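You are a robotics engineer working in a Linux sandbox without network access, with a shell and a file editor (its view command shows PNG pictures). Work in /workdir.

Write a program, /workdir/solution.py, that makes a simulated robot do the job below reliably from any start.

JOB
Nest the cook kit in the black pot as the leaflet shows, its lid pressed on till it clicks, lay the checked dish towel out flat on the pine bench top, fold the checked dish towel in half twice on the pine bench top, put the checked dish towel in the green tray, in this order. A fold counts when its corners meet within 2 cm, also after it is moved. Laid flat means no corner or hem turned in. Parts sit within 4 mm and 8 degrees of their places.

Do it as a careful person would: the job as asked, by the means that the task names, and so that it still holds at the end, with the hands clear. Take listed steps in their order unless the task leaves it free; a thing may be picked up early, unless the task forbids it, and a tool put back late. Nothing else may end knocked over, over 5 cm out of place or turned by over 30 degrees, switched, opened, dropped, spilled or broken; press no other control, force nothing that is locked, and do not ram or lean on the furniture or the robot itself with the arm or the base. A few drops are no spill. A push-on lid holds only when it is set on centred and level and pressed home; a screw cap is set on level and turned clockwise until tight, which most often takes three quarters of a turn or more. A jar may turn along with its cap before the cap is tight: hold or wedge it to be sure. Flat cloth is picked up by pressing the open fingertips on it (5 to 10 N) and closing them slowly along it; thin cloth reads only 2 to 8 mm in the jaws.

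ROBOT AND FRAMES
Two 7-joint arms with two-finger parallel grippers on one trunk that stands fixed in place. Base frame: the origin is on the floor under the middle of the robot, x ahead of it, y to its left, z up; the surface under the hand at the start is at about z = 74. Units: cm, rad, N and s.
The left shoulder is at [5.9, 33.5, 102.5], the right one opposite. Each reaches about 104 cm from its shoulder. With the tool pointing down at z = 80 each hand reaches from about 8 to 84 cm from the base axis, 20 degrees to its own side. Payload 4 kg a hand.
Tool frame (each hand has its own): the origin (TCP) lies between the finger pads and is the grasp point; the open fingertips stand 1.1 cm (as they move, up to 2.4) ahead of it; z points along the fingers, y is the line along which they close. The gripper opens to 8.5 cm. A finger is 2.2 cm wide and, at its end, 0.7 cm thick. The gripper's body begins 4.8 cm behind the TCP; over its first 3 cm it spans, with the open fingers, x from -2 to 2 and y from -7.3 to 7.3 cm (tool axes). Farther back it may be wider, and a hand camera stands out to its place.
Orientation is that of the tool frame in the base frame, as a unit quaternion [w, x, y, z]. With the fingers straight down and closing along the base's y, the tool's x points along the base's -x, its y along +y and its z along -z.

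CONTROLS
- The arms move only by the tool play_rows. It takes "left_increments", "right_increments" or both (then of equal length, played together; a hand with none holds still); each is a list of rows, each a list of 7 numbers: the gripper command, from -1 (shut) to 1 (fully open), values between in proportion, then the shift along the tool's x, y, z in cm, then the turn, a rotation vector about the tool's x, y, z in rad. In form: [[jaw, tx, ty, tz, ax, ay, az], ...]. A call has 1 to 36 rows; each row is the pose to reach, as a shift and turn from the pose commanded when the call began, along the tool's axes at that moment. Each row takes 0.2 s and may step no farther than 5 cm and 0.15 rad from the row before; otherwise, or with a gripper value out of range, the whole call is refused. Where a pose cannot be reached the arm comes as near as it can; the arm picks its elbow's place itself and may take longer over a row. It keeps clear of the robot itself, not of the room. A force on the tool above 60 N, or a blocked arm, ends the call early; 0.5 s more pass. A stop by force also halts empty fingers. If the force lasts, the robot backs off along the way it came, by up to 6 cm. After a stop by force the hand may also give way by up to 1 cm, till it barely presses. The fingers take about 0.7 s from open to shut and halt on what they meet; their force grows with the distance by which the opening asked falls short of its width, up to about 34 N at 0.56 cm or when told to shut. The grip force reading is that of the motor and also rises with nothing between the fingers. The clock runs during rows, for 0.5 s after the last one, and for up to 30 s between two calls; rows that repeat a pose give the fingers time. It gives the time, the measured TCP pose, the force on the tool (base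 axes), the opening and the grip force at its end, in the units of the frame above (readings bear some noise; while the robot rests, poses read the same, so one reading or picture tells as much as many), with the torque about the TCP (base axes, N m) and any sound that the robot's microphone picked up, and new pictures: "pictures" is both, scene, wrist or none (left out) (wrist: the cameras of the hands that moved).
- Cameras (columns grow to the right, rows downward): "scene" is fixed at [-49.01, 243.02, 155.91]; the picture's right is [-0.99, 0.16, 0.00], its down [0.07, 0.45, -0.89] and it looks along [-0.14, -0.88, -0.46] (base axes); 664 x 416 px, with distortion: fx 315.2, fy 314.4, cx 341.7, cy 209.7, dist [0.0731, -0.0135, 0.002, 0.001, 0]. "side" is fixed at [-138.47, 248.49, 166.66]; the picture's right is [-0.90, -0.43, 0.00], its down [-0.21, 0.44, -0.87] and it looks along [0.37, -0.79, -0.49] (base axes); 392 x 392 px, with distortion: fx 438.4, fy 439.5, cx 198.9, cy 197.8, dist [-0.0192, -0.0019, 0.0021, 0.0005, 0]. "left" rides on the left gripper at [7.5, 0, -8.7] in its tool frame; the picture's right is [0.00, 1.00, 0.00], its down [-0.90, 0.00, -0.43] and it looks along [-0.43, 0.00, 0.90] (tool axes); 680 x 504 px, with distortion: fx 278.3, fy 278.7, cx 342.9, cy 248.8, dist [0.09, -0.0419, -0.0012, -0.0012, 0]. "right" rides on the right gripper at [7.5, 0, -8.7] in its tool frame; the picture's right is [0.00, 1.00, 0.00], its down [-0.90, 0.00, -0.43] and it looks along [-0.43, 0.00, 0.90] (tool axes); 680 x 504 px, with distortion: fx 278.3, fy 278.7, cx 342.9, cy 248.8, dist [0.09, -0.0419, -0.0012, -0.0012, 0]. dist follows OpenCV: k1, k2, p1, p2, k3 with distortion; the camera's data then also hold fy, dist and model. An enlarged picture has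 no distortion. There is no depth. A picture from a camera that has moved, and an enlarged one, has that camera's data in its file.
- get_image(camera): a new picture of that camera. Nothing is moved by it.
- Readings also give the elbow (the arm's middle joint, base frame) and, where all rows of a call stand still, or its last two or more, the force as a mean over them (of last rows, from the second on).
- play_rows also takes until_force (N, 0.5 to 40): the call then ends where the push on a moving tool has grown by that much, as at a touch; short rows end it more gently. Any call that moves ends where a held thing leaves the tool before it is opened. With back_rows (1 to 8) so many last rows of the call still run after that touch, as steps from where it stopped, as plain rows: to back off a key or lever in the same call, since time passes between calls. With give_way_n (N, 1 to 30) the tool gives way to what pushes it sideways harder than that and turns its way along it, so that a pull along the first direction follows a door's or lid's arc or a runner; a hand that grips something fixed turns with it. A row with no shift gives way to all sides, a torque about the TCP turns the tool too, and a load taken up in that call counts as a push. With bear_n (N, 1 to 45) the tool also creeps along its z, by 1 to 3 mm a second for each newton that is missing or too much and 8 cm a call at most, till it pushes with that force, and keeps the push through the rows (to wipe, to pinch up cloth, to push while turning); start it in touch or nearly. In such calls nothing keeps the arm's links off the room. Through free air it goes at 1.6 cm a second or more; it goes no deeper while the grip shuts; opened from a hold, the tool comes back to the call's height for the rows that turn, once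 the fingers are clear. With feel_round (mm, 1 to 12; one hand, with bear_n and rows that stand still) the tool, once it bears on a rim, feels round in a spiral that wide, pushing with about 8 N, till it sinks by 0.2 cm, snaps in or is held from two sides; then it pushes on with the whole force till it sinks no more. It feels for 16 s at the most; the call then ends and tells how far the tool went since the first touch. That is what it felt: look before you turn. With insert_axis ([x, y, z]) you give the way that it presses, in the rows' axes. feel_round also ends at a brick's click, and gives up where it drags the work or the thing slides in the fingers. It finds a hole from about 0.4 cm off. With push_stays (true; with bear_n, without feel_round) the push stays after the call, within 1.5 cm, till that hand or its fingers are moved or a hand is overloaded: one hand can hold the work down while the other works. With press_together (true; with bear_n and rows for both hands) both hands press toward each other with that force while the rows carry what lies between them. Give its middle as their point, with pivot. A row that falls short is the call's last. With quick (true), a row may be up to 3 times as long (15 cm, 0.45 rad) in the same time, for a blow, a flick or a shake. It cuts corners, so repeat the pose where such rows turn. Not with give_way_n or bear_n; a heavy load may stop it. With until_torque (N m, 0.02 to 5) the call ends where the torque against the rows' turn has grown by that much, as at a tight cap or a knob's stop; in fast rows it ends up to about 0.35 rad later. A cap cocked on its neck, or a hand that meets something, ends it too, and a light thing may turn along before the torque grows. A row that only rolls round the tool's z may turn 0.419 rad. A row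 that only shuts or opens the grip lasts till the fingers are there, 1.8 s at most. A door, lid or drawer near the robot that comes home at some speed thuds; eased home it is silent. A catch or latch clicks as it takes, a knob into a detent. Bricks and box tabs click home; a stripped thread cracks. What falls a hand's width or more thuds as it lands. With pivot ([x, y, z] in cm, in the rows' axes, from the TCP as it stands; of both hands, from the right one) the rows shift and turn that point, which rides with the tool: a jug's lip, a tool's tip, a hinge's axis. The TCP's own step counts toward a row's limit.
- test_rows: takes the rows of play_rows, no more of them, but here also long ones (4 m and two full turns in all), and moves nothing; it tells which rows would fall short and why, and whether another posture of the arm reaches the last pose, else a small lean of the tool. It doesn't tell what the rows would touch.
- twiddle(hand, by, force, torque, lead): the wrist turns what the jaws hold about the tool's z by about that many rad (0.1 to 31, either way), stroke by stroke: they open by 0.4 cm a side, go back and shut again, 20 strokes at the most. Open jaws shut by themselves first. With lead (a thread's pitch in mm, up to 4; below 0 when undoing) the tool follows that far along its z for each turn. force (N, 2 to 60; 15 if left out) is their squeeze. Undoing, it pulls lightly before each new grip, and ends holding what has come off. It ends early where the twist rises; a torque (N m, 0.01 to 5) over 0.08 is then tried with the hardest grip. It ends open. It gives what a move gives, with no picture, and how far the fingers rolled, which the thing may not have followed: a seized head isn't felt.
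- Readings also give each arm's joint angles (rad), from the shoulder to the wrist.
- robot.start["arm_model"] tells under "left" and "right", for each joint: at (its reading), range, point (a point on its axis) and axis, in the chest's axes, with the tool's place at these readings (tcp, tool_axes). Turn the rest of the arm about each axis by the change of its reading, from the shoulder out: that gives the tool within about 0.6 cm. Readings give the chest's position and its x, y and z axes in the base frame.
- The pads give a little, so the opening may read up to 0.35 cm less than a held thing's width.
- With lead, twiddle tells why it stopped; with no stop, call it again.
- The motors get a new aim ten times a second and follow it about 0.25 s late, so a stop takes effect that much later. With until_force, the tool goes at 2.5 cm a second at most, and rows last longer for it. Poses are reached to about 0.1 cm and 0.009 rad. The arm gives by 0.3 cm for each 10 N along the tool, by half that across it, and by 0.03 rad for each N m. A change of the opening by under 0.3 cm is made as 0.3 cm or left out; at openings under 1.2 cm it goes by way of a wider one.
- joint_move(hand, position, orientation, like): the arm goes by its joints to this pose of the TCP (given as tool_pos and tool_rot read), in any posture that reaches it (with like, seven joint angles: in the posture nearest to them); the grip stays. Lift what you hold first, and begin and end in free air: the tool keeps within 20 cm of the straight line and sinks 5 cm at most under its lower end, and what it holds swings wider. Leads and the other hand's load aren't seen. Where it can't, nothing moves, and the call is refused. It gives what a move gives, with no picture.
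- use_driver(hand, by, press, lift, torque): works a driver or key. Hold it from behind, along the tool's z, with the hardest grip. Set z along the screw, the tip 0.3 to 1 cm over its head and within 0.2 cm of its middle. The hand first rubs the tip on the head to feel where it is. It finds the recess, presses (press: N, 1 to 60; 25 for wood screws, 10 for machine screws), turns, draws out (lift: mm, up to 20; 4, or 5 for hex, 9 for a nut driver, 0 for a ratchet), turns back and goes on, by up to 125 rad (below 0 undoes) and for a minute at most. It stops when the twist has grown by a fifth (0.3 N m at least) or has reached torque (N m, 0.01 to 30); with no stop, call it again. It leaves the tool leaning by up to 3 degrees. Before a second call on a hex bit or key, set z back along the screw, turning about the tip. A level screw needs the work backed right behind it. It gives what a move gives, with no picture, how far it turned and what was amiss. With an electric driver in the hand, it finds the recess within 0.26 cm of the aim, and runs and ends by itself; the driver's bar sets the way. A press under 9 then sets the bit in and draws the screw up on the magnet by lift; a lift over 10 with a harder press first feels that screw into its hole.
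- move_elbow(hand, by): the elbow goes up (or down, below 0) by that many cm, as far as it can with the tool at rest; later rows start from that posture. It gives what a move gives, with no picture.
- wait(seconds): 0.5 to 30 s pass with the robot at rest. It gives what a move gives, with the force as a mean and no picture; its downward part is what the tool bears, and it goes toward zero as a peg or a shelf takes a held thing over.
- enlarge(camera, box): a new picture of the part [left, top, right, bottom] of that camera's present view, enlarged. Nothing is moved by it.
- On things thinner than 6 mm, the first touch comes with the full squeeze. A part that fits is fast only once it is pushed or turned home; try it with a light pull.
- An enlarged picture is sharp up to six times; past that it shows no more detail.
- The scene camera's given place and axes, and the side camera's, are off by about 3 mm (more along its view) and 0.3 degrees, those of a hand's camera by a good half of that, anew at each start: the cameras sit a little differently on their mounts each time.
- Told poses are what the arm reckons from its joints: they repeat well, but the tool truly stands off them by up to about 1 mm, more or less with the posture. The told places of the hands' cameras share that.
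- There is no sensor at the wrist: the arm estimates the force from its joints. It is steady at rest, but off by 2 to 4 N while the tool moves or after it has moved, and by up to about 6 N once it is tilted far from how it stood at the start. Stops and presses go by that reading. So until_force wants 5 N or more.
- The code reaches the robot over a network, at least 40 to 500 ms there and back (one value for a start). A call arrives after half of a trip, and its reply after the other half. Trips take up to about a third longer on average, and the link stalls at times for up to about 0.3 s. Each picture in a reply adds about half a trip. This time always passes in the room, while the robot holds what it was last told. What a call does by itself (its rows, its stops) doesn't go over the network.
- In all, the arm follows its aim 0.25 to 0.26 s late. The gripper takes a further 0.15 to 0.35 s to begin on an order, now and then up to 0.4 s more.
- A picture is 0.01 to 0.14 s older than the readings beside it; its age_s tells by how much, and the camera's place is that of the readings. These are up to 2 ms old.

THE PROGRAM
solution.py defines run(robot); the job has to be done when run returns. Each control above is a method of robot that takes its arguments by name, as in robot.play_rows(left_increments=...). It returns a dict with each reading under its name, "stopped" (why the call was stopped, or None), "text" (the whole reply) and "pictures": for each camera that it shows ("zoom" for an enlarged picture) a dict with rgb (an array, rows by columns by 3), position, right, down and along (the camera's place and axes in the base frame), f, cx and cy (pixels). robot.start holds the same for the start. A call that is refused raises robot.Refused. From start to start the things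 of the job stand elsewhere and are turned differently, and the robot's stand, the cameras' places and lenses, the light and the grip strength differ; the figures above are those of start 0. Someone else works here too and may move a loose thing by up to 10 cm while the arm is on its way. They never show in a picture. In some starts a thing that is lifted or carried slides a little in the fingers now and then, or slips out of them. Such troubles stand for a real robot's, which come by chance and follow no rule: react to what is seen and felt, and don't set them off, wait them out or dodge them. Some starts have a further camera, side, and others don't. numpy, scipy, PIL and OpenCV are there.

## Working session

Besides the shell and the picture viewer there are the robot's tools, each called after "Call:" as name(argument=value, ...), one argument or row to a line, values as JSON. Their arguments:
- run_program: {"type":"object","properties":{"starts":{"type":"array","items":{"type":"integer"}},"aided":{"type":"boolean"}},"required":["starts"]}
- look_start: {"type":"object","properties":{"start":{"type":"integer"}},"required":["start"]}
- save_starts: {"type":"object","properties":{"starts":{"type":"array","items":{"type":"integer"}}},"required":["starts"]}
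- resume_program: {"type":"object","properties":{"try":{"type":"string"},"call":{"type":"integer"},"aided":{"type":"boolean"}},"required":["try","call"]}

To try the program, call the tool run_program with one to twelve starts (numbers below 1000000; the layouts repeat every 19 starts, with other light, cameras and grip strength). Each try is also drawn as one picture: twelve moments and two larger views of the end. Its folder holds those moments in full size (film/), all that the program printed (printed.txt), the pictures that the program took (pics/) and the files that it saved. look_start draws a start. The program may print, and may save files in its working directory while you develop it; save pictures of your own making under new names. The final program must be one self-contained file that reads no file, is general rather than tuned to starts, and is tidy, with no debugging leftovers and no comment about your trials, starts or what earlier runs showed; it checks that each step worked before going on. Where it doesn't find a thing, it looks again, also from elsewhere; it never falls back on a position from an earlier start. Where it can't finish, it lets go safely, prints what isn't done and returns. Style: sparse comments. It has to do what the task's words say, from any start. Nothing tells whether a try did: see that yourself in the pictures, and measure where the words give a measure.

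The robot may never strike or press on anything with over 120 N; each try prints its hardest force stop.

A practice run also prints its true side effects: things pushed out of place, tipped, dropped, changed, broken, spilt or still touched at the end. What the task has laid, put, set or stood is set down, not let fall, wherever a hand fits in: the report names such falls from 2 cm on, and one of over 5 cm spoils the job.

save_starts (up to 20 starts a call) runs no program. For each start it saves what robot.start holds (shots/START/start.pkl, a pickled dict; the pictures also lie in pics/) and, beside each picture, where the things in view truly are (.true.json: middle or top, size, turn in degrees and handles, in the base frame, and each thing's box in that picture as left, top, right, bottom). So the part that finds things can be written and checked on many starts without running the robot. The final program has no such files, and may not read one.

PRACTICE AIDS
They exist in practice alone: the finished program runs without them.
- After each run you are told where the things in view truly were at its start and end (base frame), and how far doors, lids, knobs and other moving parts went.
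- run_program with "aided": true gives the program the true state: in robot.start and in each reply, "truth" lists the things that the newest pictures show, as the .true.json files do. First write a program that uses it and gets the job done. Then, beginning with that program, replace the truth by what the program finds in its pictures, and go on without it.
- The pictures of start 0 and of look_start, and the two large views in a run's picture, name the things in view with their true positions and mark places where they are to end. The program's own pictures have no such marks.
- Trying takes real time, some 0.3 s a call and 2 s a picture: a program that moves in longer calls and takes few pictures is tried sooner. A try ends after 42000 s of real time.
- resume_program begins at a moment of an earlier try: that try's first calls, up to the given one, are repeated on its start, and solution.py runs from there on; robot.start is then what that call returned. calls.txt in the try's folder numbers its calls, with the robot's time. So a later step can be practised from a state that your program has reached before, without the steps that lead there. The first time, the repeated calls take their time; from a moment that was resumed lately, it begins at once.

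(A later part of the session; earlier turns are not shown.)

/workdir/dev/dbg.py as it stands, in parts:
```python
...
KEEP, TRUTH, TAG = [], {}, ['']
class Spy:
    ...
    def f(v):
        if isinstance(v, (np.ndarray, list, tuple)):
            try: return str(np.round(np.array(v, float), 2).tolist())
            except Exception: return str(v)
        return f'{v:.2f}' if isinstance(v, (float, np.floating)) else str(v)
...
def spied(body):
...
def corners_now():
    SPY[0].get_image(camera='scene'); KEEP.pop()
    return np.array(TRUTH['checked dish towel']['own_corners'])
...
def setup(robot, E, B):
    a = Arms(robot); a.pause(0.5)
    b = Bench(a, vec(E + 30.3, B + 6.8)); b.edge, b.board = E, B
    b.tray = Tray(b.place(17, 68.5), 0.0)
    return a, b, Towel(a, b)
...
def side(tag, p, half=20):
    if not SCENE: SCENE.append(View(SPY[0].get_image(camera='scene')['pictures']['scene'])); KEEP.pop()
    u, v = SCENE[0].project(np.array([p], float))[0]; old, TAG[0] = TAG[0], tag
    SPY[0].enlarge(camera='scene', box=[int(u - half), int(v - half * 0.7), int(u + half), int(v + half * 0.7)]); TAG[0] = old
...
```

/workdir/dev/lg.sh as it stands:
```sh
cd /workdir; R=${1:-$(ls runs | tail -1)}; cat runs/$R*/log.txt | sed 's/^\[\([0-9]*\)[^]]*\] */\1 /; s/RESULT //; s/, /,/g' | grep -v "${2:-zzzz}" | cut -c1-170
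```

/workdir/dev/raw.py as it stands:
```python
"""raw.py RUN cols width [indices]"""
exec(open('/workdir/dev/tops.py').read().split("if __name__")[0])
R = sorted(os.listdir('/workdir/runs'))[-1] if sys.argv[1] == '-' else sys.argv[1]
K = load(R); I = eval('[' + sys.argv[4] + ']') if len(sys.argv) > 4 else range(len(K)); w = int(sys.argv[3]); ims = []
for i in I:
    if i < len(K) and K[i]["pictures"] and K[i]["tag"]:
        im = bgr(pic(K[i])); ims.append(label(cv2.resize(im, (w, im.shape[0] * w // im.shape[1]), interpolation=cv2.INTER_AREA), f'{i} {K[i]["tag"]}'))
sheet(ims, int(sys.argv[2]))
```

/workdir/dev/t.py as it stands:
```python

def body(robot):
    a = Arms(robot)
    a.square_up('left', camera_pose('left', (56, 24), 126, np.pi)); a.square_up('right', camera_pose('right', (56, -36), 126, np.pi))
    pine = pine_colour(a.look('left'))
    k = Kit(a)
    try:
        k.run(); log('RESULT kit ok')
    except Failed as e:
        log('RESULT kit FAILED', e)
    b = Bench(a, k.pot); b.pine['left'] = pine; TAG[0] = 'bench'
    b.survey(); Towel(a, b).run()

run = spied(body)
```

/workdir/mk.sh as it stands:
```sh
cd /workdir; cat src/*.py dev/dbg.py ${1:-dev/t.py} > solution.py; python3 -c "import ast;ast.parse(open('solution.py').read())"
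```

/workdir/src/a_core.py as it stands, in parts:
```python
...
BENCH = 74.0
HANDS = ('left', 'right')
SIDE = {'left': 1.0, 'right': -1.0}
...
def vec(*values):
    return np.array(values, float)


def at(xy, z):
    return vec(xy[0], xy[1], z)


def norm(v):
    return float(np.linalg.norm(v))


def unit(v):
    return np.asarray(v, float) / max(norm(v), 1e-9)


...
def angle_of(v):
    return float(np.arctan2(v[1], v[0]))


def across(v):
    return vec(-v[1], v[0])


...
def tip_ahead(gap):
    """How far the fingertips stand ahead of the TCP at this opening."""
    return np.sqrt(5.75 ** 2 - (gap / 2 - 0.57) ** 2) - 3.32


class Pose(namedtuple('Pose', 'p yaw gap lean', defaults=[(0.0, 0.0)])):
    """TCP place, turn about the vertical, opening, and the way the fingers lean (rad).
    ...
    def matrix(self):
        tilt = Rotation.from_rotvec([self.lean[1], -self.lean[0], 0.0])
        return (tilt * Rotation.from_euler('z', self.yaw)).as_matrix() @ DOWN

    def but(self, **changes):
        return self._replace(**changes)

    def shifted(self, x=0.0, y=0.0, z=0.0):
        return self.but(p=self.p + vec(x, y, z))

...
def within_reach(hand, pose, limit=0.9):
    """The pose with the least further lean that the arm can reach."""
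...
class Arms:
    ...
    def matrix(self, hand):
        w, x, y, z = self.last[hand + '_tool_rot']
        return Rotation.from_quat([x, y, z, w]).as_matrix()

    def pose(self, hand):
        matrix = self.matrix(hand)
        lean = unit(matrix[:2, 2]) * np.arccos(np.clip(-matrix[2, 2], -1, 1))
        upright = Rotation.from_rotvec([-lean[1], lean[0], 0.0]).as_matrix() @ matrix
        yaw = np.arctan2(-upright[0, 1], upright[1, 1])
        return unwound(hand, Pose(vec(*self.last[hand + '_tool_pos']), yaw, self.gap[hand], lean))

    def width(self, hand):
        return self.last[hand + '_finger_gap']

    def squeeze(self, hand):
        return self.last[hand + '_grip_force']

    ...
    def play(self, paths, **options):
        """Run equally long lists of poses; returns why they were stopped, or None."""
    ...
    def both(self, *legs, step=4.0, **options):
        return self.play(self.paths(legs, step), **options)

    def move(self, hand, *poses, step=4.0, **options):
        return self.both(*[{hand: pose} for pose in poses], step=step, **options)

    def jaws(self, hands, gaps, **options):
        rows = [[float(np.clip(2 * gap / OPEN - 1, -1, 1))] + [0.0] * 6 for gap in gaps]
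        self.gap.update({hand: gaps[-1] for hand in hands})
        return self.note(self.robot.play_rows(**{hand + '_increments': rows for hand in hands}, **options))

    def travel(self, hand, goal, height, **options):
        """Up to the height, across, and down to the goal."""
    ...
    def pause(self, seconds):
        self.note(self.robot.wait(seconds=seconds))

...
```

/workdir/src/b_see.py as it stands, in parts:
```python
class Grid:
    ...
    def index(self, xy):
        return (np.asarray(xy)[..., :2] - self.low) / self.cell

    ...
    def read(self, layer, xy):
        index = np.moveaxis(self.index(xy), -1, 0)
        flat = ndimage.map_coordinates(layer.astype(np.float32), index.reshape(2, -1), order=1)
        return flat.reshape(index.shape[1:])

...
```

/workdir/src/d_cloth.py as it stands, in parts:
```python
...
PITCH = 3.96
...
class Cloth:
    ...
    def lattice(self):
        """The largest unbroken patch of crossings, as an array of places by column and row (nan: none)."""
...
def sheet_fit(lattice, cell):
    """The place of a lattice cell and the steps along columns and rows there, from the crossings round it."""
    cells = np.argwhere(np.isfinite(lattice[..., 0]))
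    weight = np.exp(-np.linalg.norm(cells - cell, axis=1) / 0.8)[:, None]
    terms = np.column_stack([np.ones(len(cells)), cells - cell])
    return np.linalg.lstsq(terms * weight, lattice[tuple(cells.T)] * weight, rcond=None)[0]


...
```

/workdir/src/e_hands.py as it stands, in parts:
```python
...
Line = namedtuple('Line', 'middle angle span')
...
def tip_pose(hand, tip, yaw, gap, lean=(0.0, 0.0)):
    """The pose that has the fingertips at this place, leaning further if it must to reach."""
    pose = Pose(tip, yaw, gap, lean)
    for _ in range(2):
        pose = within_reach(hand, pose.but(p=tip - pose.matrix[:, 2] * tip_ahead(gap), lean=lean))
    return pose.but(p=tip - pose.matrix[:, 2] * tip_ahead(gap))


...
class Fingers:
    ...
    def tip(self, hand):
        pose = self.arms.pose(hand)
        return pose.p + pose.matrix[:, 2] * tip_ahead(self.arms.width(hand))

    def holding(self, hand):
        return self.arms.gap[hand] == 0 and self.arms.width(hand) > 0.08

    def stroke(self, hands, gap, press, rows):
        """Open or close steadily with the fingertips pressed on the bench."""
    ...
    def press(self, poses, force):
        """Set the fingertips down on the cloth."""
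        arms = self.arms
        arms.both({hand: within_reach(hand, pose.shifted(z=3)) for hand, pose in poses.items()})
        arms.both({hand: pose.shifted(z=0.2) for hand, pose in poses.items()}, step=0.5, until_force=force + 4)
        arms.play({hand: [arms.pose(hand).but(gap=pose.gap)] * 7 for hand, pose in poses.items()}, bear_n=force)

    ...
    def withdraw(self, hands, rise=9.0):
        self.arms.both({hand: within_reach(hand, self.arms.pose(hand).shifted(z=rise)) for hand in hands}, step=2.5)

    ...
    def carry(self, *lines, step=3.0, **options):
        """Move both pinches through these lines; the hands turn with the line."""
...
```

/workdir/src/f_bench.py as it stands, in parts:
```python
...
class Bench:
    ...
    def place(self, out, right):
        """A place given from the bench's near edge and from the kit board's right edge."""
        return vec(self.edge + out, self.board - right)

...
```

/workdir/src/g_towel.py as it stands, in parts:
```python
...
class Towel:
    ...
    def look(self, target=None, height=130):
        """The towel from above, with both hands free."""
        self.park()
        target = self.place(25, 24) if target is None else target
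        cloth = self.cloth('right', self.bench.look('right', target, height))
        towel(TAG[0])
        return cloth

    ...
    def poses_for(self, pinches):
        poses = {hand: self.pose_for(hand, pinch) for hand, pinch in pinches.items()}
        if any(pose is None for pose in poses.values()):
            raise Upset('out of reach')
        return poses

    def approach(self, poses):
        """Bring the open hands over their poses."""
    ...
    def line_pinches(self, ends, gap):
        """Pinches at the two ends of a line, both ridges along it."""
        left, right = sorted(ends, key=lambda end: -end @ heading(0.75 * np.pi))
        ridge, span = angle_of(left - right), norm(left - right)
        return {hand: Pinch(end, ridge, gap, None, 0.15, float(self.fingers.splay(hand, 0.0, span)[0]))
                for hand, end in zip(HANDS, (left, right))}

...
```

View /workdir/v/o.png

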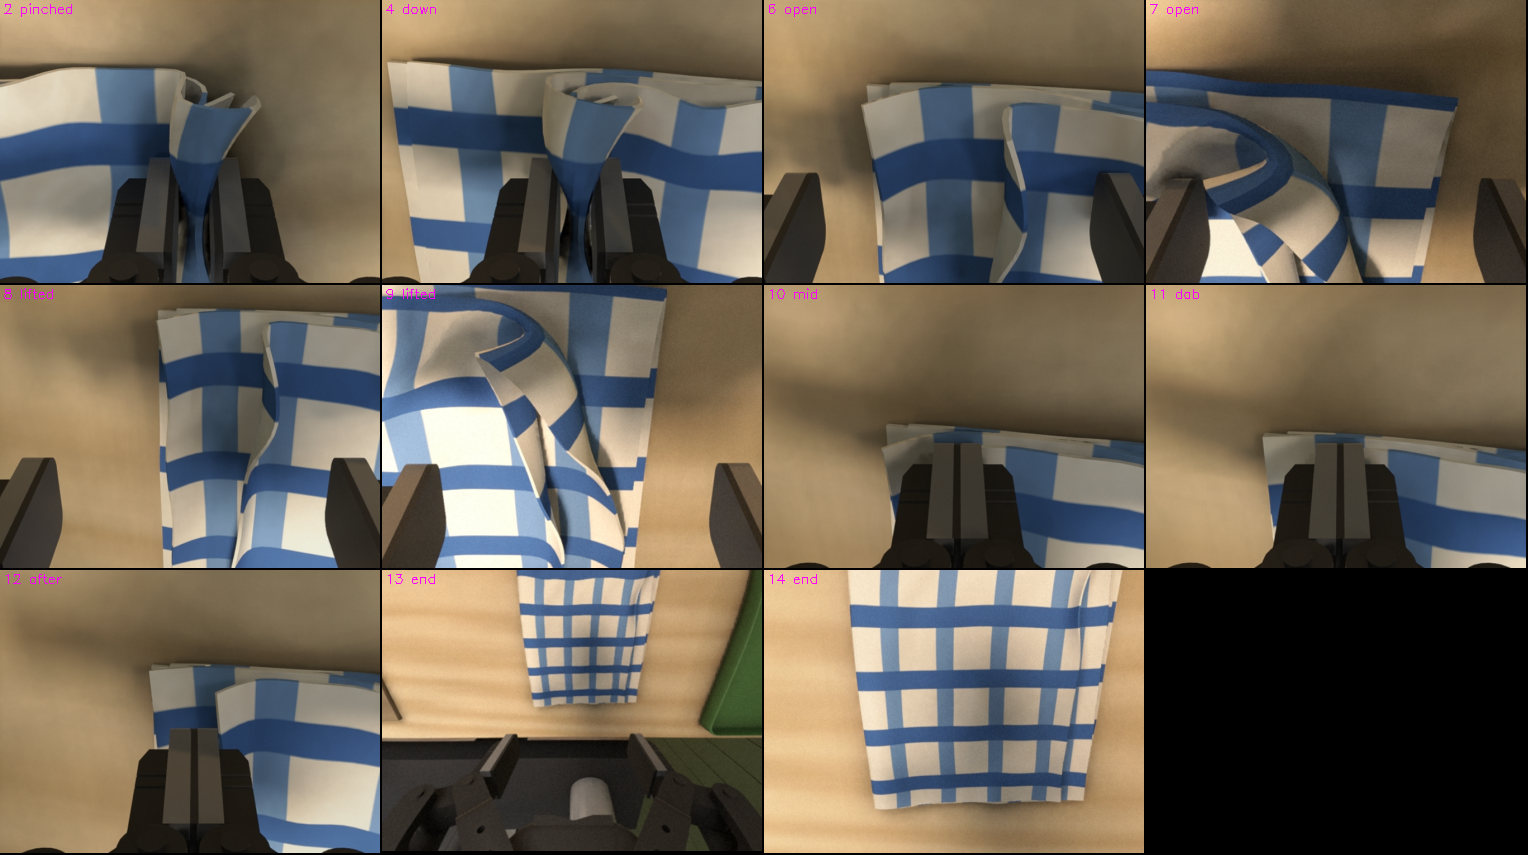

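```bash
cd /workdir && cat > dev/t_z1.py <<'EOF'

def claim(name, n):
    for i in range(n):
        try:
            os.mkdir('/tmp/claim_%s_%d' % (name, i)); return i
        except FileExistsError: pass
    return _random.SystemRandom().randrange(n)
def body(robot):
    V = dict(press=18, press2=12, rows=(0.1, 4.4), gap=8.2, mid=3.0, gap2=8.0); V.update(VARIANTS[claim(NAME, len(VARIANTS))]); print(V)
    a, b, t = setup(robot, *EB); f = t.fingers; t.layers = 2
    cloth = t.look(t.place(18, 22), 118); lattice = cloth.lattice()
    if lattice[4, -1, 0] < lattice[4, 0, 0]: lattice = lattice[:, ::-1]
    C0 = corners_now()
    poses = t.poses_for(t.line_pinches([sheet_fit(lattice, (4, row))[0] for row in V['rows']], V['gap']))
    a.travel('left', within_reach('left', poses['left'].shifted(x=-3, y=20, z=16)), 96)
    t.approach(poses)
    def snap(tag, hands=('left',)):
        TAG[0] = tag
        for h in hands: a.look(h, (220, 170, 460, 350))
        print(tag, np.round(corners_now() - C0, 1)[:, 1], np.round([a.width(h) for h in HANDS], 2), np.round([a.squeeze(h) for h in HANDS]), np.round([f.tip(h)[1] for h in HANDS], 2))
    f.press(poses, V['press']); snap('pressed', ())
    f.stroke(HANDS, 6.0, V['press'], 4); snap('g6')
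    f.stroke(HANDS, V['mid'], V['press'], 5); snap('mid', HANDS)
    a.both({h: a.pose(h).shifted(z=1.6) for h in HANDS}, step=0.5); snap('off', ())
    again = {h: a.pose(h).but(p=at(f.tip(h), BENCH + 0.2 + 1.1 * np.sin(norm(p.lean))) - p.matrix[:, 2] * tip_ahead(V['gap2']), gap=V['gap2']) for h, p in poses.items()}
    a.jaws(HANDS, [V['gap2']] * 2); snap('reopened')
    a.both({h: p.shifted(z=0.2) for h, p in again.items()}, step=0.5, until_force=V['press2'] + 4)
    a.play({h: [a.pose(h)] * 7 for h in HANDS}, bear_n=V['press2']); snap('pressed2', ())
    f.stroke(HANDS, 3.0, V['press2'], 6); snap('g3')
    f.stroke(HANDS, 0.0, V['press2'], 4); snap('shut', HANDS)
    a.both({h: a.pose(h).shifted(z=0.4) for h in HANDS})
    for _ in range(2):
        weak = [h for h in HANDS if a.squeeze(h) < 15 and f.holding(h)]
        if weak: print('weak', weak); a.jaws(weak, [max(a.width(h) for h in weak) + 0.35, 0, 0, 0])
    f.carry(f.line()._replace(middle=at(f.line().middle, 90))); a.pause(0.5); C = corners_now(); snap('hang')
    print('hang z', np.round(C[:, 2] - f.tip('left')[2], 1), 'x', np.round(C[:, 0] - C[:, 0].min(), 1))
    side('hang', at(f.line().middle, 86), 22)
    E, B = EB; y = min(B - 14.5, -6); span = f.line().span; depth = 12.0; end = E + depth + 6
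    line = lambda x, z: Line(vec(x, y, z), np.pi / 2, span); high = BENCH + depth + 2
    f.carry(line(E + 12, high), line(E - 3, high), step=2.5); a.pause(0.8)
    f.carry(line(E - 3, high - 6), line(end - 6, BENCH + 4), line(end - 1, BENCH + 1.8), line(end, BENCH + 1.2), step=1.5)
    def state(tag): C = corners_now(); print(tag, 'max %.1f' % max(norm(p - q) for p in C for q in C), np.round(C - C.mean(0), 1).tolist())
    state('laid')
    a.jaws(HANDS, [3.0] * 2); a.both({h: a.pose(h).shifted(x=5.5) for h in HANDS}, step=0.7); state('toppled'); f.withdraw(HANDS)
    TAG[0] = 'end'; t.layers = 4; t.look(t.place(16, 14), 104); state('end')
NAME, EB = 'za', (21.75, 2.0)
VARIANTS = [dict()]
run = spied(body)
EOF
sh mk.sh dev/t_z1.py
```

```text
(no output)
```

Call:
resume_program(
  try="072_start120",
  call=231,
  aided=true,
)

```text
start 120: the program ran to its end; ended at 601 s after 37 calls; force stops 0; side effects: camp tray was pushed out of place; camp towel is still touched; picture: runs/096_start120/film.png
truly, at the start (base frame, cm): windscreen ring middle [52.2, 21.5, 77.7], turned -166.0 degrees; brass dish middle [29.2, 27.1, 75.9], turned 143.0 degrees; purple can stove middle [41.5, 24.5, 77.2], turned -90.0 degrees; orange flame cover middle [41.3, 7.5, 76.7], turned -90.0 degrees; white fuel measure middle [40.5, 16.2, 75.7], turned -90.0 degrees; billy lid middle [31.3, 10.0, 76.3], turned -90.0 degrees; checked dish towel middle [52.2, -15.7, 76.6], its own corners [[53.8, -29.5, 74.1], [48.5, -17.7, 74.1], [58.5, -6.3, 74.1], [48.2, -20.0, 77.8]], 16% lying open; pine bench top top [61.5, -20.5, 74.0], turned 90.0 degrees; camp tray top [43.7, -54.5, 74.4], turned -82.0 degrees; black billy pot middle [52.3, 8.8, 78.8], turned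 -90.0 degrees; cook kit board middle [42.5, 16.0, 75.0], turned -90.0 degrees; green tray middle [43.7, -54.5, 75.5], turned -82.0 degrees; cook kit leaflet middle [88.7, -26.8, 87.3], turned -91.0 degrees
truly, at the end (base frame, cm): billy lid middle [52.6, 8.7, 83.4], turned -90.0 degrees; checked dish towel middle [41.8, -22.2, 77.1], its own corners [[33.9, -35.2, 74.1], [34.6, -9.2, 74.1], [34.4, -9.0, 74.3], [33.6, -34.4, 74.2]], 29% lying open; pine bench top top [61.5, -20.5, 74.0], turned 90.0 degrees; camp tray top [38.7, -66.5, 74.4], turned -90.0 degrees; black billy pot middle [52.6, 8.7, 78.8], turned -90.0 degrees; cook kit board middle [42.5, 16.0, 75.0], turned -90.0 degrees; cook kit leaflet middle [88.7, -26.8, 87.3], turned -91.0 degrees; green camp t-shirt middle [71.1, -56.0, 77.5], its own corners (two of the hem, then the upper outer ends) [[79.2, -56.5, 74.2], [71.6, -58.3, 74.1], [69.5, -46.2, 74.1], [77.2, -63.3, 74.3]], the middle of its top edge [61.9, -50.7, 74.2], 17% lying open; wind gauge board middle [53.5, -20.5, 42.5], turned -90.0 degrees
{'press': 18, 'press2': 12, 'rows': (0.1, 4.4), 'gap': 8.2, 'mid': 3.0, 'gap2': 8.0}
pressed [ 0.2 -1.4 -1.3  0.2] [8.5  8.47] [ 7. 10.] [-21.85 -21.81]
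g6 [ 3.4 -4.  -3.9  3.5] [6.89 6.19] [5. 7.] [-21.71 -21.81]
mid [ 3.4 -4.  -4.1  3.5] [8.79 3.01] [1. 2.] [-21.7  -21.75]
off [ 3.2 -3.9 -3.9  3.2] [8.22 2.9 ] [3. 0.] [-21.71 -21.83]
reopened [ 2.4 -3.3 -3.3  2.5] [8.5  8.01] [2. 0.] [-21.93 -21.83]
pressed2 [ 2.4 -3.2 -3.2  2.5] [8.57 8.15] [4. 4.] [-21.55 -21.82]
g3 [ 3.5 -3.7 -3.8  3.6] [8.79 2.9 ] [1. 2.] [-21.61 -21.75]
shut [ 3.5 -3.7 -3.8  3.6] [8.79 0.8 ] [1. 4.] [-21.61 -21.78]
weak ['left', 'right']
weak ['left']
<run_path>.Upset: stopped in row 3 (left hand): the held thing left the tool; the commanded pose is now the measured one
```

```bash
cd /workdir && python3 dev/raw.py - 4 380 "*range(2,20)" && sh dev/lg.sh | tail -4
```

```text
  File "solution.py",line 1042,in check
    raise Upset(stopped)
<run_path>.Upset: stopped in row 3 (left hand): the held thing left the tool; the commanded pose is now the measured one
```

View /workdir/v/o.png

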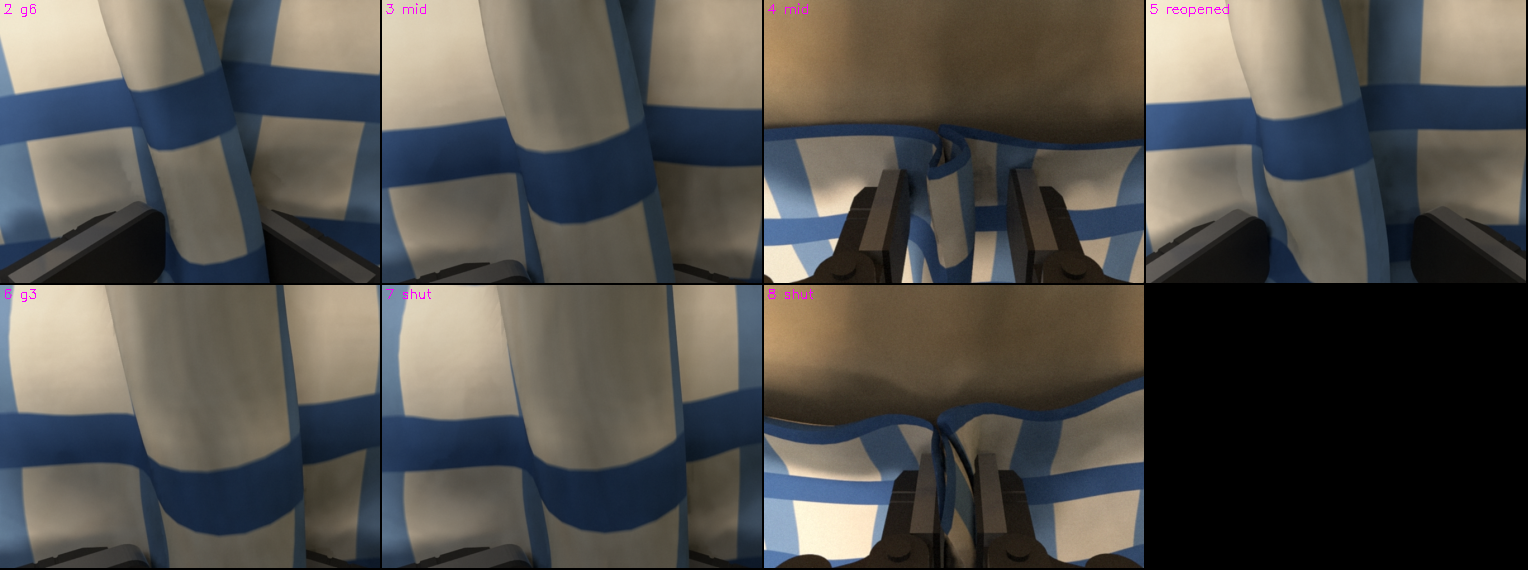

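```bash
cd /workdir && sed -i "s/VARIANTS = \[dict()\]/VARIANTS = [dict(gap=6.8, press=15, mid=2.0, gap2=7.4, press2=10)]/; s/'za'/'zb'/; s/f.stroke(HANDS, 6.0, V/f.stroke(HANDS, 5.0, V/" dev/t_z1.py && sh mk.sh dev/t_z1.py
```

```text
(no output)
```

Call:
resume_program(
  try="072_start120",
  call=231,
  aided=true,
)

```text
start 120: the program ran to its end; ended at 581 s after 55 calls; force stops 0; side effects: camp tray was pushed out of place; picture: runs/097_start120/film.png
truly, at the start (base frame, cm): windscreen ring middle [52.2, 21.5, 77.7], turned -166.0 degrees; brass dish middle [29.2, 27.1, 75.9], turned 143.0 degrees; purple can stove middle [41.5, 24.5, 77.2], turned -90.0 degrees; orange flame cover middle [41.3, 7.5, 76.7], turned -90.0 degrees; white fuel measure middle [40.5, 16.2, 75.7], turned -90.0 degrees; billy lid middle [31.3, 10.0, 76.3], turned -90.0 degrees; checked dish towel middle [52.2, -15.7, 76.6], its own corners [[53.8, -29.5, 74.1], [48.5, -17.7, 74.1], [58.5, -6.3, 74.1], [48.2, -20.0, 77.8]], 16% lying open; pine bench top top [61.5, -20.5, 74.0], turned 90.0 degrees; camp tray top [43.7, -54.5, 74.4], turned -82.0 degrees; black billy pot middle [52.3, 8.8, 78.8], turned -90.0 degrees; cook kit board middle [42.5, 16.0, 75.0], turned -90.0 degrees; green tray middle [43.7, -54.5, 75.5], turned -82.0 degrees; cook kit leaflet middle [88.7, -26.8, 87.3], turned -91.0 degrees
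truly, at the end (base frame, cm): billy lid middle [52.6, 8.7, 83.4], turned -90.0 degrees; checked dish towel middle [36.9, -13.2, 74.4], its own corners [[25.1, -5.0, 74.2], [28.3, -3.0, 74.2], [28.6, -2.6, 74.1], [28.8, -3.9, 74.5]], 28% lying open; pine bench top top [61.5, -20.5, 74.0], turned 90.0 degrees; camp tray top [38.7, -66.5, 74.4], turned -90.0 degrees; cook kit board middle [42.5, 16.0, 75.0], turned -90.0 degrees; black billy pot middle [52.6, 8.7, 78.8], turned -90.0 degrees
{'press': 15, 'press2': 10, 'rows': (0.1, 4.4), 'gap': 6.8, 'mid': 2.0, 'gap2': 7.4}
pressed [ 0.  -0.1 -0.1  0. ] [7.   6.96] [5. 4.] [-21.6  -21.88]
g6 [ 0.8 -1.2 -1.1  0.8] [4.83 5.  ] [4. 4.] [-21.58 -21.63]
mid [ 2.  -2.9 -2.6  2.4] [1.89 1.93] [3. 2.] [-21.52 -21.47]
off [ 2.  -2.8 -2.5  2.4] [1.75 1.85] [0. 0.] [-21.35 -21.9 ]
reopened [ 2.  -2.7 -2.5  2.4] [7.46 7.38] [0. 0.] [-21.35 -21.92]
pressed2 [ 1.9 -2.8 -2.5  2.3] [7.56 7.53] [4. 3.] [-21.49 -21.85]
g3 [ 3.6 -5.2 -4.9  4.2] [2.9  3.04] [3. 1.] [-21.64 -21.84]
shut [ 4.4 -5.9 -5.6  5.1] [1.29 0.77] [31.  7.] [-21.68 -21.8 ]
weak ['right']
hang [ 18.3 -16.9 -15.6  17.6] [1.23 0.45] [31. 31.] [-21.51 -21.86]
hang z [-15.4 -12.4 -12.1 -13.2] x [1.3 0.3 0.  0.7]
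laid max 4.2 [[-2.5, -1.0, -0.1], [1.0, 0.4, -0.1], [1.3, 0.8, -0.2], [0.1, -0.1, 0.3]]
toppled max 4.2 [[-2.7, -1.3, -0.0], [0.6, 0.5, -0.0], [0.9, 0.9, -0.2], [1.1, -0.1, 0.2]]
end max 4.2 [[-2.6, -1.4, -0.0], [0.6, 0.6, -0.0], [0.9, 1.0, -0.2], [1.1, -0.3, 0.2]]
```

```bash
cd /workdir && python3 dev/raw.py - 4 380 "*range(2,20)" && sh dev/lg.sh | tail -4
```

```text
4 towel 29,-40,0.1 29,-4,0.1 29,-4,0.2 29,-39,0.2 0.50 top 1.1 sides 0.7 35.7 0.5 35.2
54 end towel 25,-5,0.2 28,-3,0.2 29,-3,0.1 29,-4,0.5 0.28 top 2.4 sides 3.9 3.8 0.5 1.4
```

View /workdir/v/o.png

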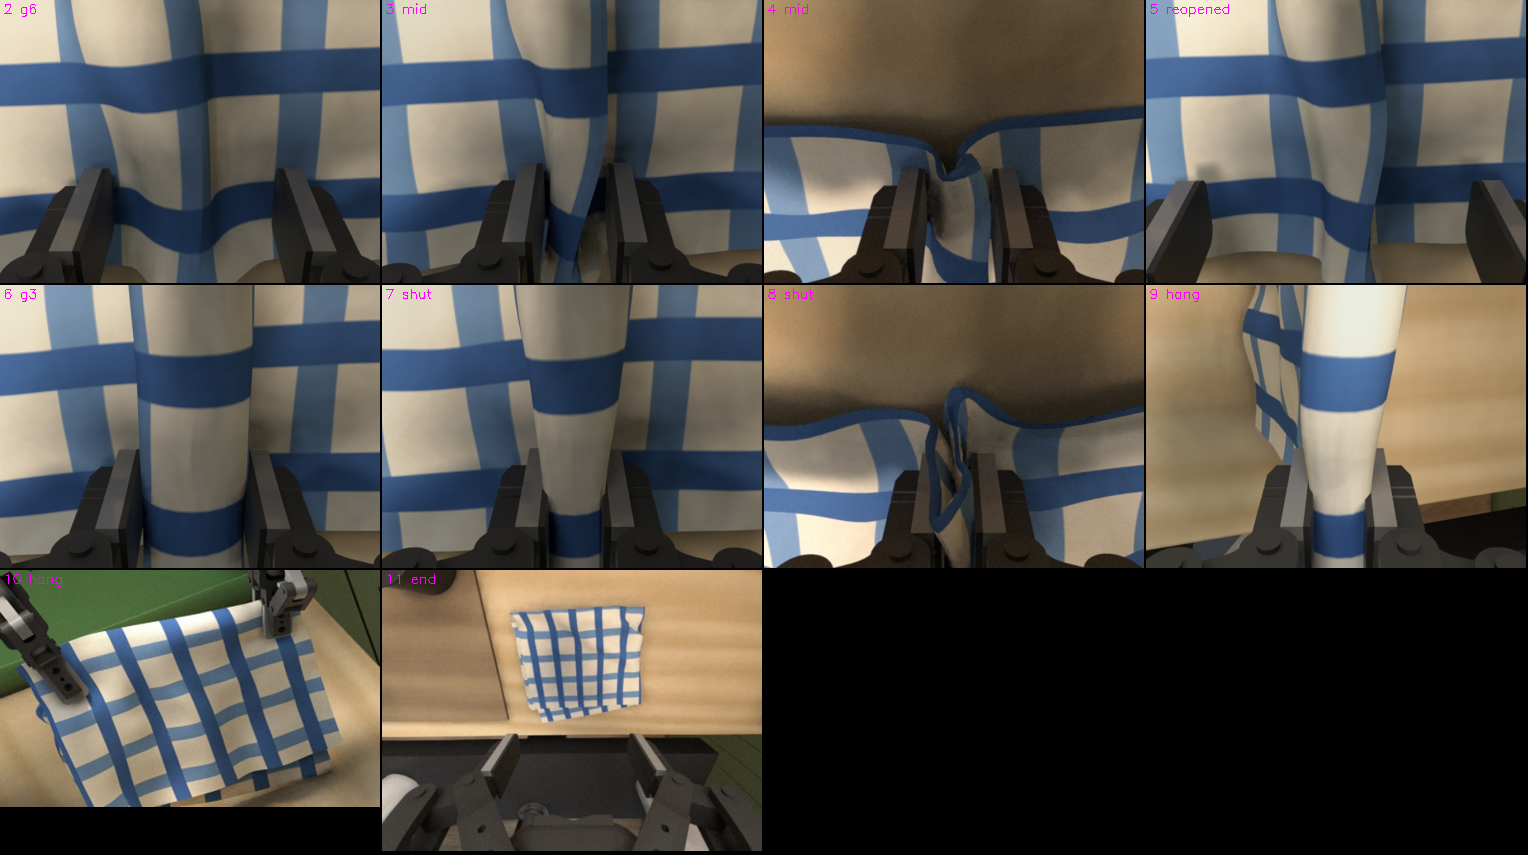

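```bash
cd /workdir && cat > dev/t_w1.py <<'EOF'

def claim(name, n):
    for i in range(n):
        try:
            os.mkdir('/tmp/claim_%s_%d' % (name, i)); return i
        except FileExistsError: pass
    return _random.SystemRandom().randrange(n)
def close_on(a, ways, gap, press, rows, pin=1.0):
    paths = {}
    for h, way in ways.items():
        here = a.pose(h)
        paths[h] = [here.but(p=here.p - here.matrix[:, 2] * (tip_ahead(n) - tip_ahead(here.gap)) + at(way * pin * (here.gap - n) / 2, 0), gap=n)
                    for n in [*np.linspace(here.gap, gap, rows + 1)[1:], gap]]
    a.play(paths, **({'bear_n': press} if press else {})); a.gap.update(dict.fromkeys(ways, gap))
def body(robot):
    V = dict(press=9, d=4.7, row=4.3, H=10, lift=(-1.5, 3.0, 8), lean=0.85, gap=5.5, depth=3.2, inset=2.2, start=8.5, zend=2.0); V.update(VARIANTS[claim(NAME, len(VARIANTS))]); print(V)
    a, b, t = setup(robot, *EB); f = t.fingers; t.layers = 2
    cloth = t.look(t.place(18, 22), 118); lattice = cloth.lattice()
    if lattice[4, -1, 0] < lattice[4, 0, 0]: lattice = lattice[:, ::-1]
    if lattice[0, 2, 1] < lattice[-1, 2, 1]: lattice = lattice[::-1]
    C0 = corners_now(); print(np.round(C0[:, :2], 1).tolist())
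    def snap(tag, hands=('left',), box=(200, 150, 480, 360)):
        TAG[0] = tag
        for h in hands: a.look(h, box)
        print(tag, np.round(corners_now() - vec(*C0[np.argmin(C0[:, 1]), :2], 74), 1).tolist(), np.round([a.width(h) for h in HANDS], 2), np.round([a.squeeze(h) for h in HANDS]))
    spot = lambda c, r: sheet_fit(lattice, (c, r))[0]
    m, s = spot(-0.5, V['row']), spot(8.5, V['row']); way = unit(s - m); on = across(way); gap = V['d'] + 0.7
    yaws = {h: angle_of(way) + np.pi / 2 * SIDE[h] for h in HANDS}
    pose = tip_pose('right', at(m + way * (V['d'] - gap / 2), BENCH + 0.3), yaws['right'], gap, way * 0.04 - on * 0.08)
    a.travel('left', Pose(at(spot(-0.5, 1) - way * 12, 92), yaws['left'], V['gap'], way * 0.6), 96)
    a.travel('right', pose.shifted(z=6), 90)
    f.press({'right': pose}, V['press']); close_on(a, {'right': way}, 0.0, V['press'], 8)
    a.move('right', a.pose('right').shifted(z=0.4))
    if a.squeeze('right') < 15: a.jaws(['right'], [a.width('right') + 0.35, 0, 0, 0])
    r0 = f.tip('right'); dx, dy, dz = V['lift']
    a.move('right', tip_pose('right', r0 + at(on * dx + way * dy, dz), yaws['right'], 0.0, -on * 0.25), step=1.0)
    def scoop(row, depth, gap, z=0.0):
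        p = Pose(vec(0, 0, 0), yaws['left'], gap, way * V['lean']); M = p.matrix; side_ = M[:, 1] * np.sign(M[2, 1])
        return p.but(p=at(spot(-0.5, row) + way * depth, BENCH + 0.75 + z) + side_ * gap / 2 - M[:, 2] * tip_ahead(gap))
    r1, r2 = V['row'] - V['start'] / PITCH, -0.5 + V['inset'] / PITCH
    print(a.move('left', scoop(r1, -2.5, V['gap'], 6), scoop(r1, -1.5, V['gap'], 1.0), scoop(r1, 0, V['gap']), step=1.5)); snap('before'); side('before', at(spot(0, 2), 78), 16)
    print(a.move('left', scoop(r1, V['depth'] + 0.8, V['gap']), step=0.8)); snap('in')
    print(a.move('left', scoop(r2, V['depth'], V['gap']), step=0.7)); snap('traced'); side('traced', at(spot(0, 2), 78), 16)
    a.play({'left': [scoop(r2, V['depth'], g) for g in (*np.linspace(V['gap'], 0, 7)[1:], 0, 0)]}); snap('shut')
    l0 = f.tip('left')
    ends = {'left': spot(8.5, r2) - way * (V['depth'] - 0.5 + 0.4 * V['zend']), 'right': s - way * (V['d'] + 0.4 * V['zend'])}
    starts = {'left': l0, 'right': r0}
    def leg(s, z, lean=0.2):
        out = {}
        for h in HANDS:
            L = norm(ends[h] - starts[h][:2]); w = unit(ends[h] - starts[h][:2])
            out[h] = tip_pose(h, at(starts[h][:2] + w * (s if s >= 0 else L + s), BENCH + z), yaws[h], 0.0, way * lean + on * 0.05 if h == 'left' else -on * 0.25)
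        return out
    H = V['H']
    print(a.both(leg(4, 8, 0.5), leg(H - 2, H, 0.3), leg(-14, H), step=1.5)); snap('top')
    print(a.both(leg(-H + 2, H - 2), leg(-2, V['zend'] + 2), leg(-0.01, V['zend']), step=1.0)); snap('down')
    close_on(a, dict.fromkeys(HANDS, way), 6.0, 0, 6, -1.0); a.pause(0.5); snap('open')
    f.withdraw(HANDS)
    TAG[0] = 'end'; t.layers = 4; t.look(ends['left'] + vec(6, 5), 100); a.look('right', (170, 0, 510, 252)); C = corners_now(); print('end max %.1f' % max(norm(p - q) for p in C for q in C), np.round(C - C.mean(0), 1).tolist())
NAME, EB = 'wa', (21.75, 2.0)
VARIANTS = [dict()]
run = spied(body)
EOF
sh mk.sh dev/t_w1.py
```

```text
(no output)
```

Call:
resume_program(
  try="072_start120",
  call=231,
  aided=true,
)

```text
start 120: the program ran to its end; ended at 569 s after 47 calls; force stops 0; side effects: camp tray was pushed out of place; picture: runs/098_start120/film.png
truly, at the start (base frame, cm): windscreen ring middle [52.2, 21.5, 77.7], turned -166.0 degrees; brass dish middle [29.2, 27.1, 75.9], turned 143.0 degrees; purple can stove middle [41.5, 24.5, 77.2], turned -90.0 degrees; orange flame cover middle [41.3, 7.5, 76.7], turned -90.0 degrees; white fuel measure middle [40.5, 16.2, 75.7], turned -90.0 degrees; billy lid middle [31.3, 10.0, 76.3], turned -90.0 degrees; checked dish towel middle [52.2, -15.7, 76.6], its own corners [[53.8, -29.5, 74.1], [48.5, -17.7, 74.1], [58.5, -6.3, 74.1], [48.2, -20.0, 77.8]], 16% lying open; pine bench top top [61.5, -20.5, 74.0], turned 90.0 degrees; camp tray top [43.7, -54.5, 74.4], turned -82.0 degrees; black billy pot middle [52.3, 8.8, 78.8], turned -90.0 degrees; cook kit board middle [42.5, 16.0, 75.0], turned -90.0 degrees; green tray middle [43.7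, -54.5, 75.5], turned -82.0 degrees; cook kit leaflet middle [88.7, -26.8, 87.3], turned -91.0 degrees
truly, at the end (base frame, cm): billy lid middle [52.6, 8.7, 83.4], turned -90.0 degrees; checked dish towel middle [40.3, -30.2, 74.5], its own corners [[29.5, -39.1, 74.1], [41.3, -21.7, 76.1], [31.8, -41.3, 75.2], [29.2, -38.2, 74.2]], 27% lying open; pine bench top top [61.5, -20.5, 74.0], turned 90.0 degrees; camp tray top [38.7, -66.5, 74.4], turned -90.0 degrees; cook kit board middle [42.5, 16.0, 75.0], turned -90.0 degrees; black billy pot middle [52.6, 8.7, 78.8], turned -90.0 degrees; green tray middle [38.7, -66.5, 75.5], turned -90.0 degrees
{'press': 9, 'd': 4.7, 'row': 4.3, 'H': 10, 'lift': (-1.5, 3.0, 8), 'lean': 0.85, 'gap': 5.5, 'depth': 3.2, 'inset': 2.2, 'start': 8.5, 'zend': 2.0}
[[29.3, -39.8], [29.4, -4.1], [29.0, -3.9], [29.2, -39.1]]
None
before [[0.3, 0.4, 0.1], [5.7, 34.4, 0.1], [6.1, 34.8, 0.2], [0.2, 1.1, 0.2]] [5.53 0.35] [ 0. 32.]
None
in [[0.3, 0.4, 0.1], [7.3, 32.9, 0.1], [7.9, 33.1, 0.1], [0.2, 1.1, 0.2]] [5.53 0.35] [ 0. 31.]
None
traced [[0.3, 0.4, 0.1], [5.5, 34.1, 0.1], [3.4, 32.5, 0.1], [0.2, 1.1, 0.2]] [5.53 0.35] [ 0. 31.]
shut [[0.2, 0.7, 0.1], [5.4, 35.1, 0.1], [3.2, 31.9, 0.1], [-0.1, 1.6, 0.2]] [0.24 0.35] [ 8. 31.]
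None
top [[0.2, 0.7, 0.1], [11.7, 27.3, 0.1], [3.1, 18.2, 9.0], [-0.1, 1.6, 0.2]] [0.24 0.35] [ 8. 30.]
None
down [[0.2, 0.7, 0.1], [12.0, 18.2, 2.3], [3.2, 4.2, 1.1], [-0.1, 1.6, 0.2]] [0.24 0.35] [ 7. 31.]
open [[0.2, 0.7, 0.1], [12.0, 18.1, 2.1], [2.5, -1.5, 1.2], [-0.1, 1.6, 0.2]] [5.98 6.05] [0. 0.]
end max 21.8 [[-3.4, -4.0, -0.8], [8.4, 13.4, 1.2], [-1.1, -6.2, 0.3], [-3.7, -3.1, -0.7]]
```

```bash
cd /workdir && python3 dev/raw.py - 4 380 "*range(2,20)" && sh dev/lg.sh | tail -4
```

```text
4 towel 29,-40,0.1 29,-4,0.1 29,-4,0.2 29,-39,0.2 0.50 top 1.1 sides 0.7 35.7 0.5 35.2
45 end towel 30,-39,0.1 41,-22,2.1 32,-41,1.2 29,-38,0.2 0.27 top 2.9 sides 1.0 21.1 21.8 4.2
```

View /workdir/v/o.png

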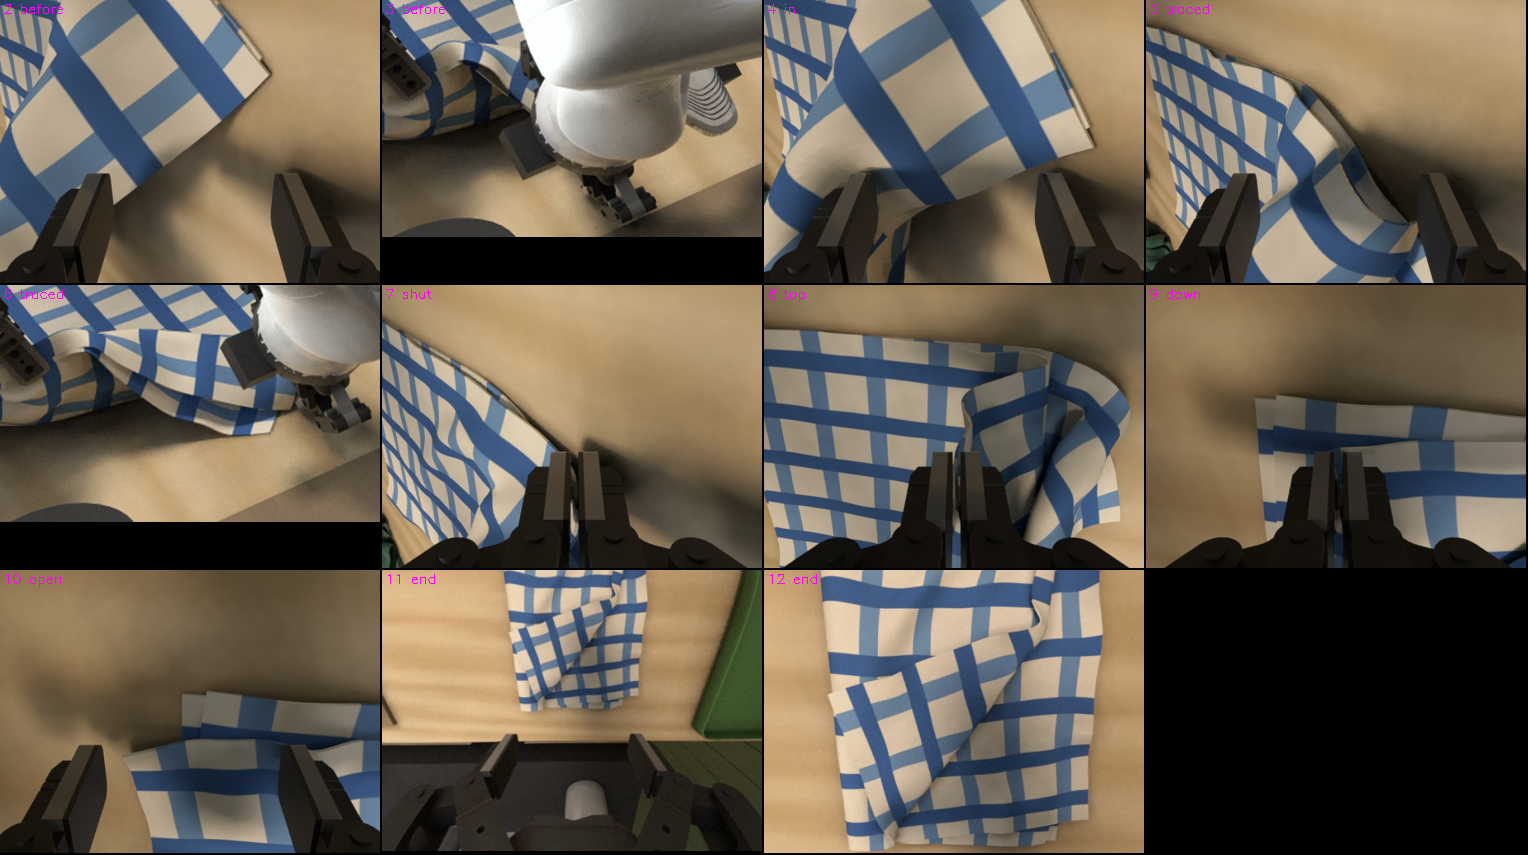

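```bash
cd /workdir && python3 - <<'EOF'
s = open('dev/t_w1.py').read()
i, j = s.index("    a.travel('left', Pose(at(spot(-0.5, 1)"), s.index("    l0 = f.tip('left')")
s = s[:i] + """    hem = spot(-0.5 + V['side'] / PITCH, -0.5); g0 = V['arch'] + 0.6
    push = tip_pose('left', at(hem + on * (V['arch'] - g0 / 2), BENCH + 0.2), angle_of(on) + np.pi / 2, g0, on * 0.03)
    a.travel('left', push.shifted(z=6), 90)
    a.travel('right', pose.shifted(x=6, y=-12, z=16), 90)
    f.press({'left': push}, 8); close_on(a, {'left': on}, V['base'], 8, 6); snap('arch')
    a.move('left', a.pose('left').shifted(z=6), step=1.0); snap('left')
    crown = spot(-0.5, -0.5) + on * (V['arch'] - V['base'] / 2 - V['relax'])
    def scoop(depth, gap, z=0.0, centred=False):
        p = Pose(vec(0, 0, 0), yaws['left'], gap, way * V['lean']); M = p.matrix; side_ = M[:, 1] * np.sign(M[2, 1])
        return p.but(p=at(crown + way * depth, BENCH + 0.8 + z) + side_ * V['gap'] / 2 - M[:, 2] * tip_ahead(V['gap']))
    print(a.move('left', scoop(-1.5, V['gap'], 5), step=2.0), a.move('left', scoop(-0.8, V['gap']), step=0.8, until_force=6)); snap('before'); side('before', at(crown, 76), 12)
    print(a.move('left', scoop(V['depth'], V['gap']), step=0.6)); snap('in')
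    a.jaws(['left'], [*np.linspace(V['gap'], 0, 5)[1:], 0, 0, 0]); snap('shut')
    a.move('right', pose.shifted(z=10), pose.shifted(z=5))
    f.press({'right': pose}, V['press']); close_on(a, {'right': way}, 0.0, V['press'], 8)
    a.move('right', a.pose('right').shifted(z=0.4))
    weak = [h for h in HANDS if a.squeeze(h) < 15]
    if 'right' in weak: a.jaws(['right'], [a.width('right') + 0.35, 0, 0, 0])
    r0 = f.tip('right'); r2 = -0.5 + V['arch'] / 2 / PITCH
""" + s[j:]
s = s.replace("VARIANTS = [dict()]", "VARIANTS = [dict(arch=6.9, base=3.8, side=1.7, relax=0.3, gap=4.0, lean=0.95, depth=2.2)]").replace("'wa'", "'wb'")
s = s.replace("V['depth'] - 0.5 + 0.4", "V['depth'] + 0.4")
open('dev/t_w2.py', 'w').write(s)
EOF
sh mk.sh dev/t_w2.py
```

```text
(no output)
```

Call:
resume_program(
  try="072_start120",
  call=231,
  aided=true,
)

```text
start 120: the program ran to its end; ended at 574 s after 51 calls; force stops 0; side effects: camp tray was pushed out of place; picture: runs/099_start120/film.png
truly, at the start (base frame, cm): windscreen ring middle [52.2, 21.5, 77.7], turned -166.0 degrees; brass dish middle [29.2, 27.1, 75.9], turned 143.0 degrees; purple can stove middle [41.5, 24.5, 77.2], turned -90.0 degrees; orange flame cover middle [41.3, 7.5, 76.7], turned -90.0 degrees; white fuel measure middle [40.5, 16.2, 75.7], turned -90.0 degrees; billy lid middle [31.3, 10.0, 76.3], turned -90.0 degrees; checked dish towel middle [52.2, -15.7, 76.6], its own corners [[53.8, -29.5, 74.1], [48.5, -17.7, 74.1], [58.5, -6.3, 74.1], [48.2, -20.0, 77.8]], 16% lying open; pine bench top top [61.5, -20.5, 74.0], turned 90.0 degrees; camp tray top [43.7, -54.5, 74.4], turned -82.0 degrees; black billy pot middle [52.3, 8.8, 78.8], turned -90.0 degrees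; cook kit board middle [42.5, 16.0, 75.0], turned -90.0 degrees; green tray middle [43.7, -54.5, 75.5], turned -82.0 degrees; cook kit leaflet middle [88.7, -26.8, 87.3], turned -91.0 degrees
truly, at the end (base frame, cm): billy lid middle [52.6, 8.7, 83.4], turned -90.0 degrees; checked dish towel middle [39.6, -29.3, 74.5], its own corners [[29.6, -39.6, 74.1], [37.3, -19.0, 75.4], [28.0, -37.3, 74.5], [29.5, -38.9, 74.2]], 29% lying open; pine bench top top [61.5, -20.5, 74.0], turned 90.0 degrees; camp tray top [38.7, -66.5, 74.4], turned -90.0 degrees; cook kit board middle [42.5, 16.0, 75.0], turned -90.0 degrees; black billy pot middle [52.6, 8.7, 78.8], turned -90.0 degrees; green tray middle [38.7, -66.5, 75.5], turned -90.0 degrees
{'press': 9, 'd': 4.7, 'row': 4.3, 'H': 10, 'lift': (-1.5, 3.0, 8), 'lean': 0.95, 'gap': 4.0, 'depth': 2.2, 'inset': 2.2, 'start': 8.5, 'zend': 2.0, 'arch': 6.9, 'base': 3.8, 'side': 1.7, 'relax': 0.3}
[[29.3, -39.8], [29.4, -4.1], [29.0, -3.9], [29.2, -39.1]]
arch [[-0.1, 0.1, 0.1], [3.0, 35.4, 0.1], [3.1, 35.7, 0.2], [-0.2, 0.9, 0.2]] [3.81 5.39] [2. 0.]
left [[-0.1, 0.2, 0.1], [-0.1, 35.3, 0.1], [0.0, 35.6, 0.2], [-0.2, 0.9, 0.2]] [3.67 5.39] [0. 0.]
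None None
before [[-0.1, 0.2, 0.1], [-0.1, 35.3, 0.1], [0.0, 35.6, 0.2], [-0.2, 0.9, 0.2]] [3.99 5.39] [0. 0.]
None
in [[-0.1, 0.2, 0.1], [-0.2, 35.2, 0.1], [0.3, 35.2, 1.6], [-0.2, 0.9, 0.2]] [3.99 5.39] [0. 0.]
shut [[-0.1, 0.2, 0.1], [-0.2, 35.2, 0.1], [0.9, 34.7, 2.6], [-0.2, 0.9, 0.2]] [0.17 5.39] [31.  0.]
None
top [[0.3, 0.2, 0.1], [8.9, 30.7, 0.1], [-0.4, 18.8, 10.3], [0.2, 0.9, 0.2]] [0.17 0.84] [31. 31.]
None
down [[0.3, 0.2, 0.1], [8.0, 21.0, 1.3], [-1.2, 3.6, 2.6], [0.2, 0.9, 0.2]] [0.17 0.84] [31. 30.]
open [[0.3, 0.2, 0.1], [8.0, 20.8, 1.4], [-1.3, 2.5, 0.5], [0.2, 0.9, 0.2]] [5.98 5.98] [0. 0.]
end max 22.0 [[-1.5, -5.9, -0.5], [6.2, 14.7, 0.9], [-3.1, -3.6, -0.0], [-1.6, -5.2, -0.3]]
```

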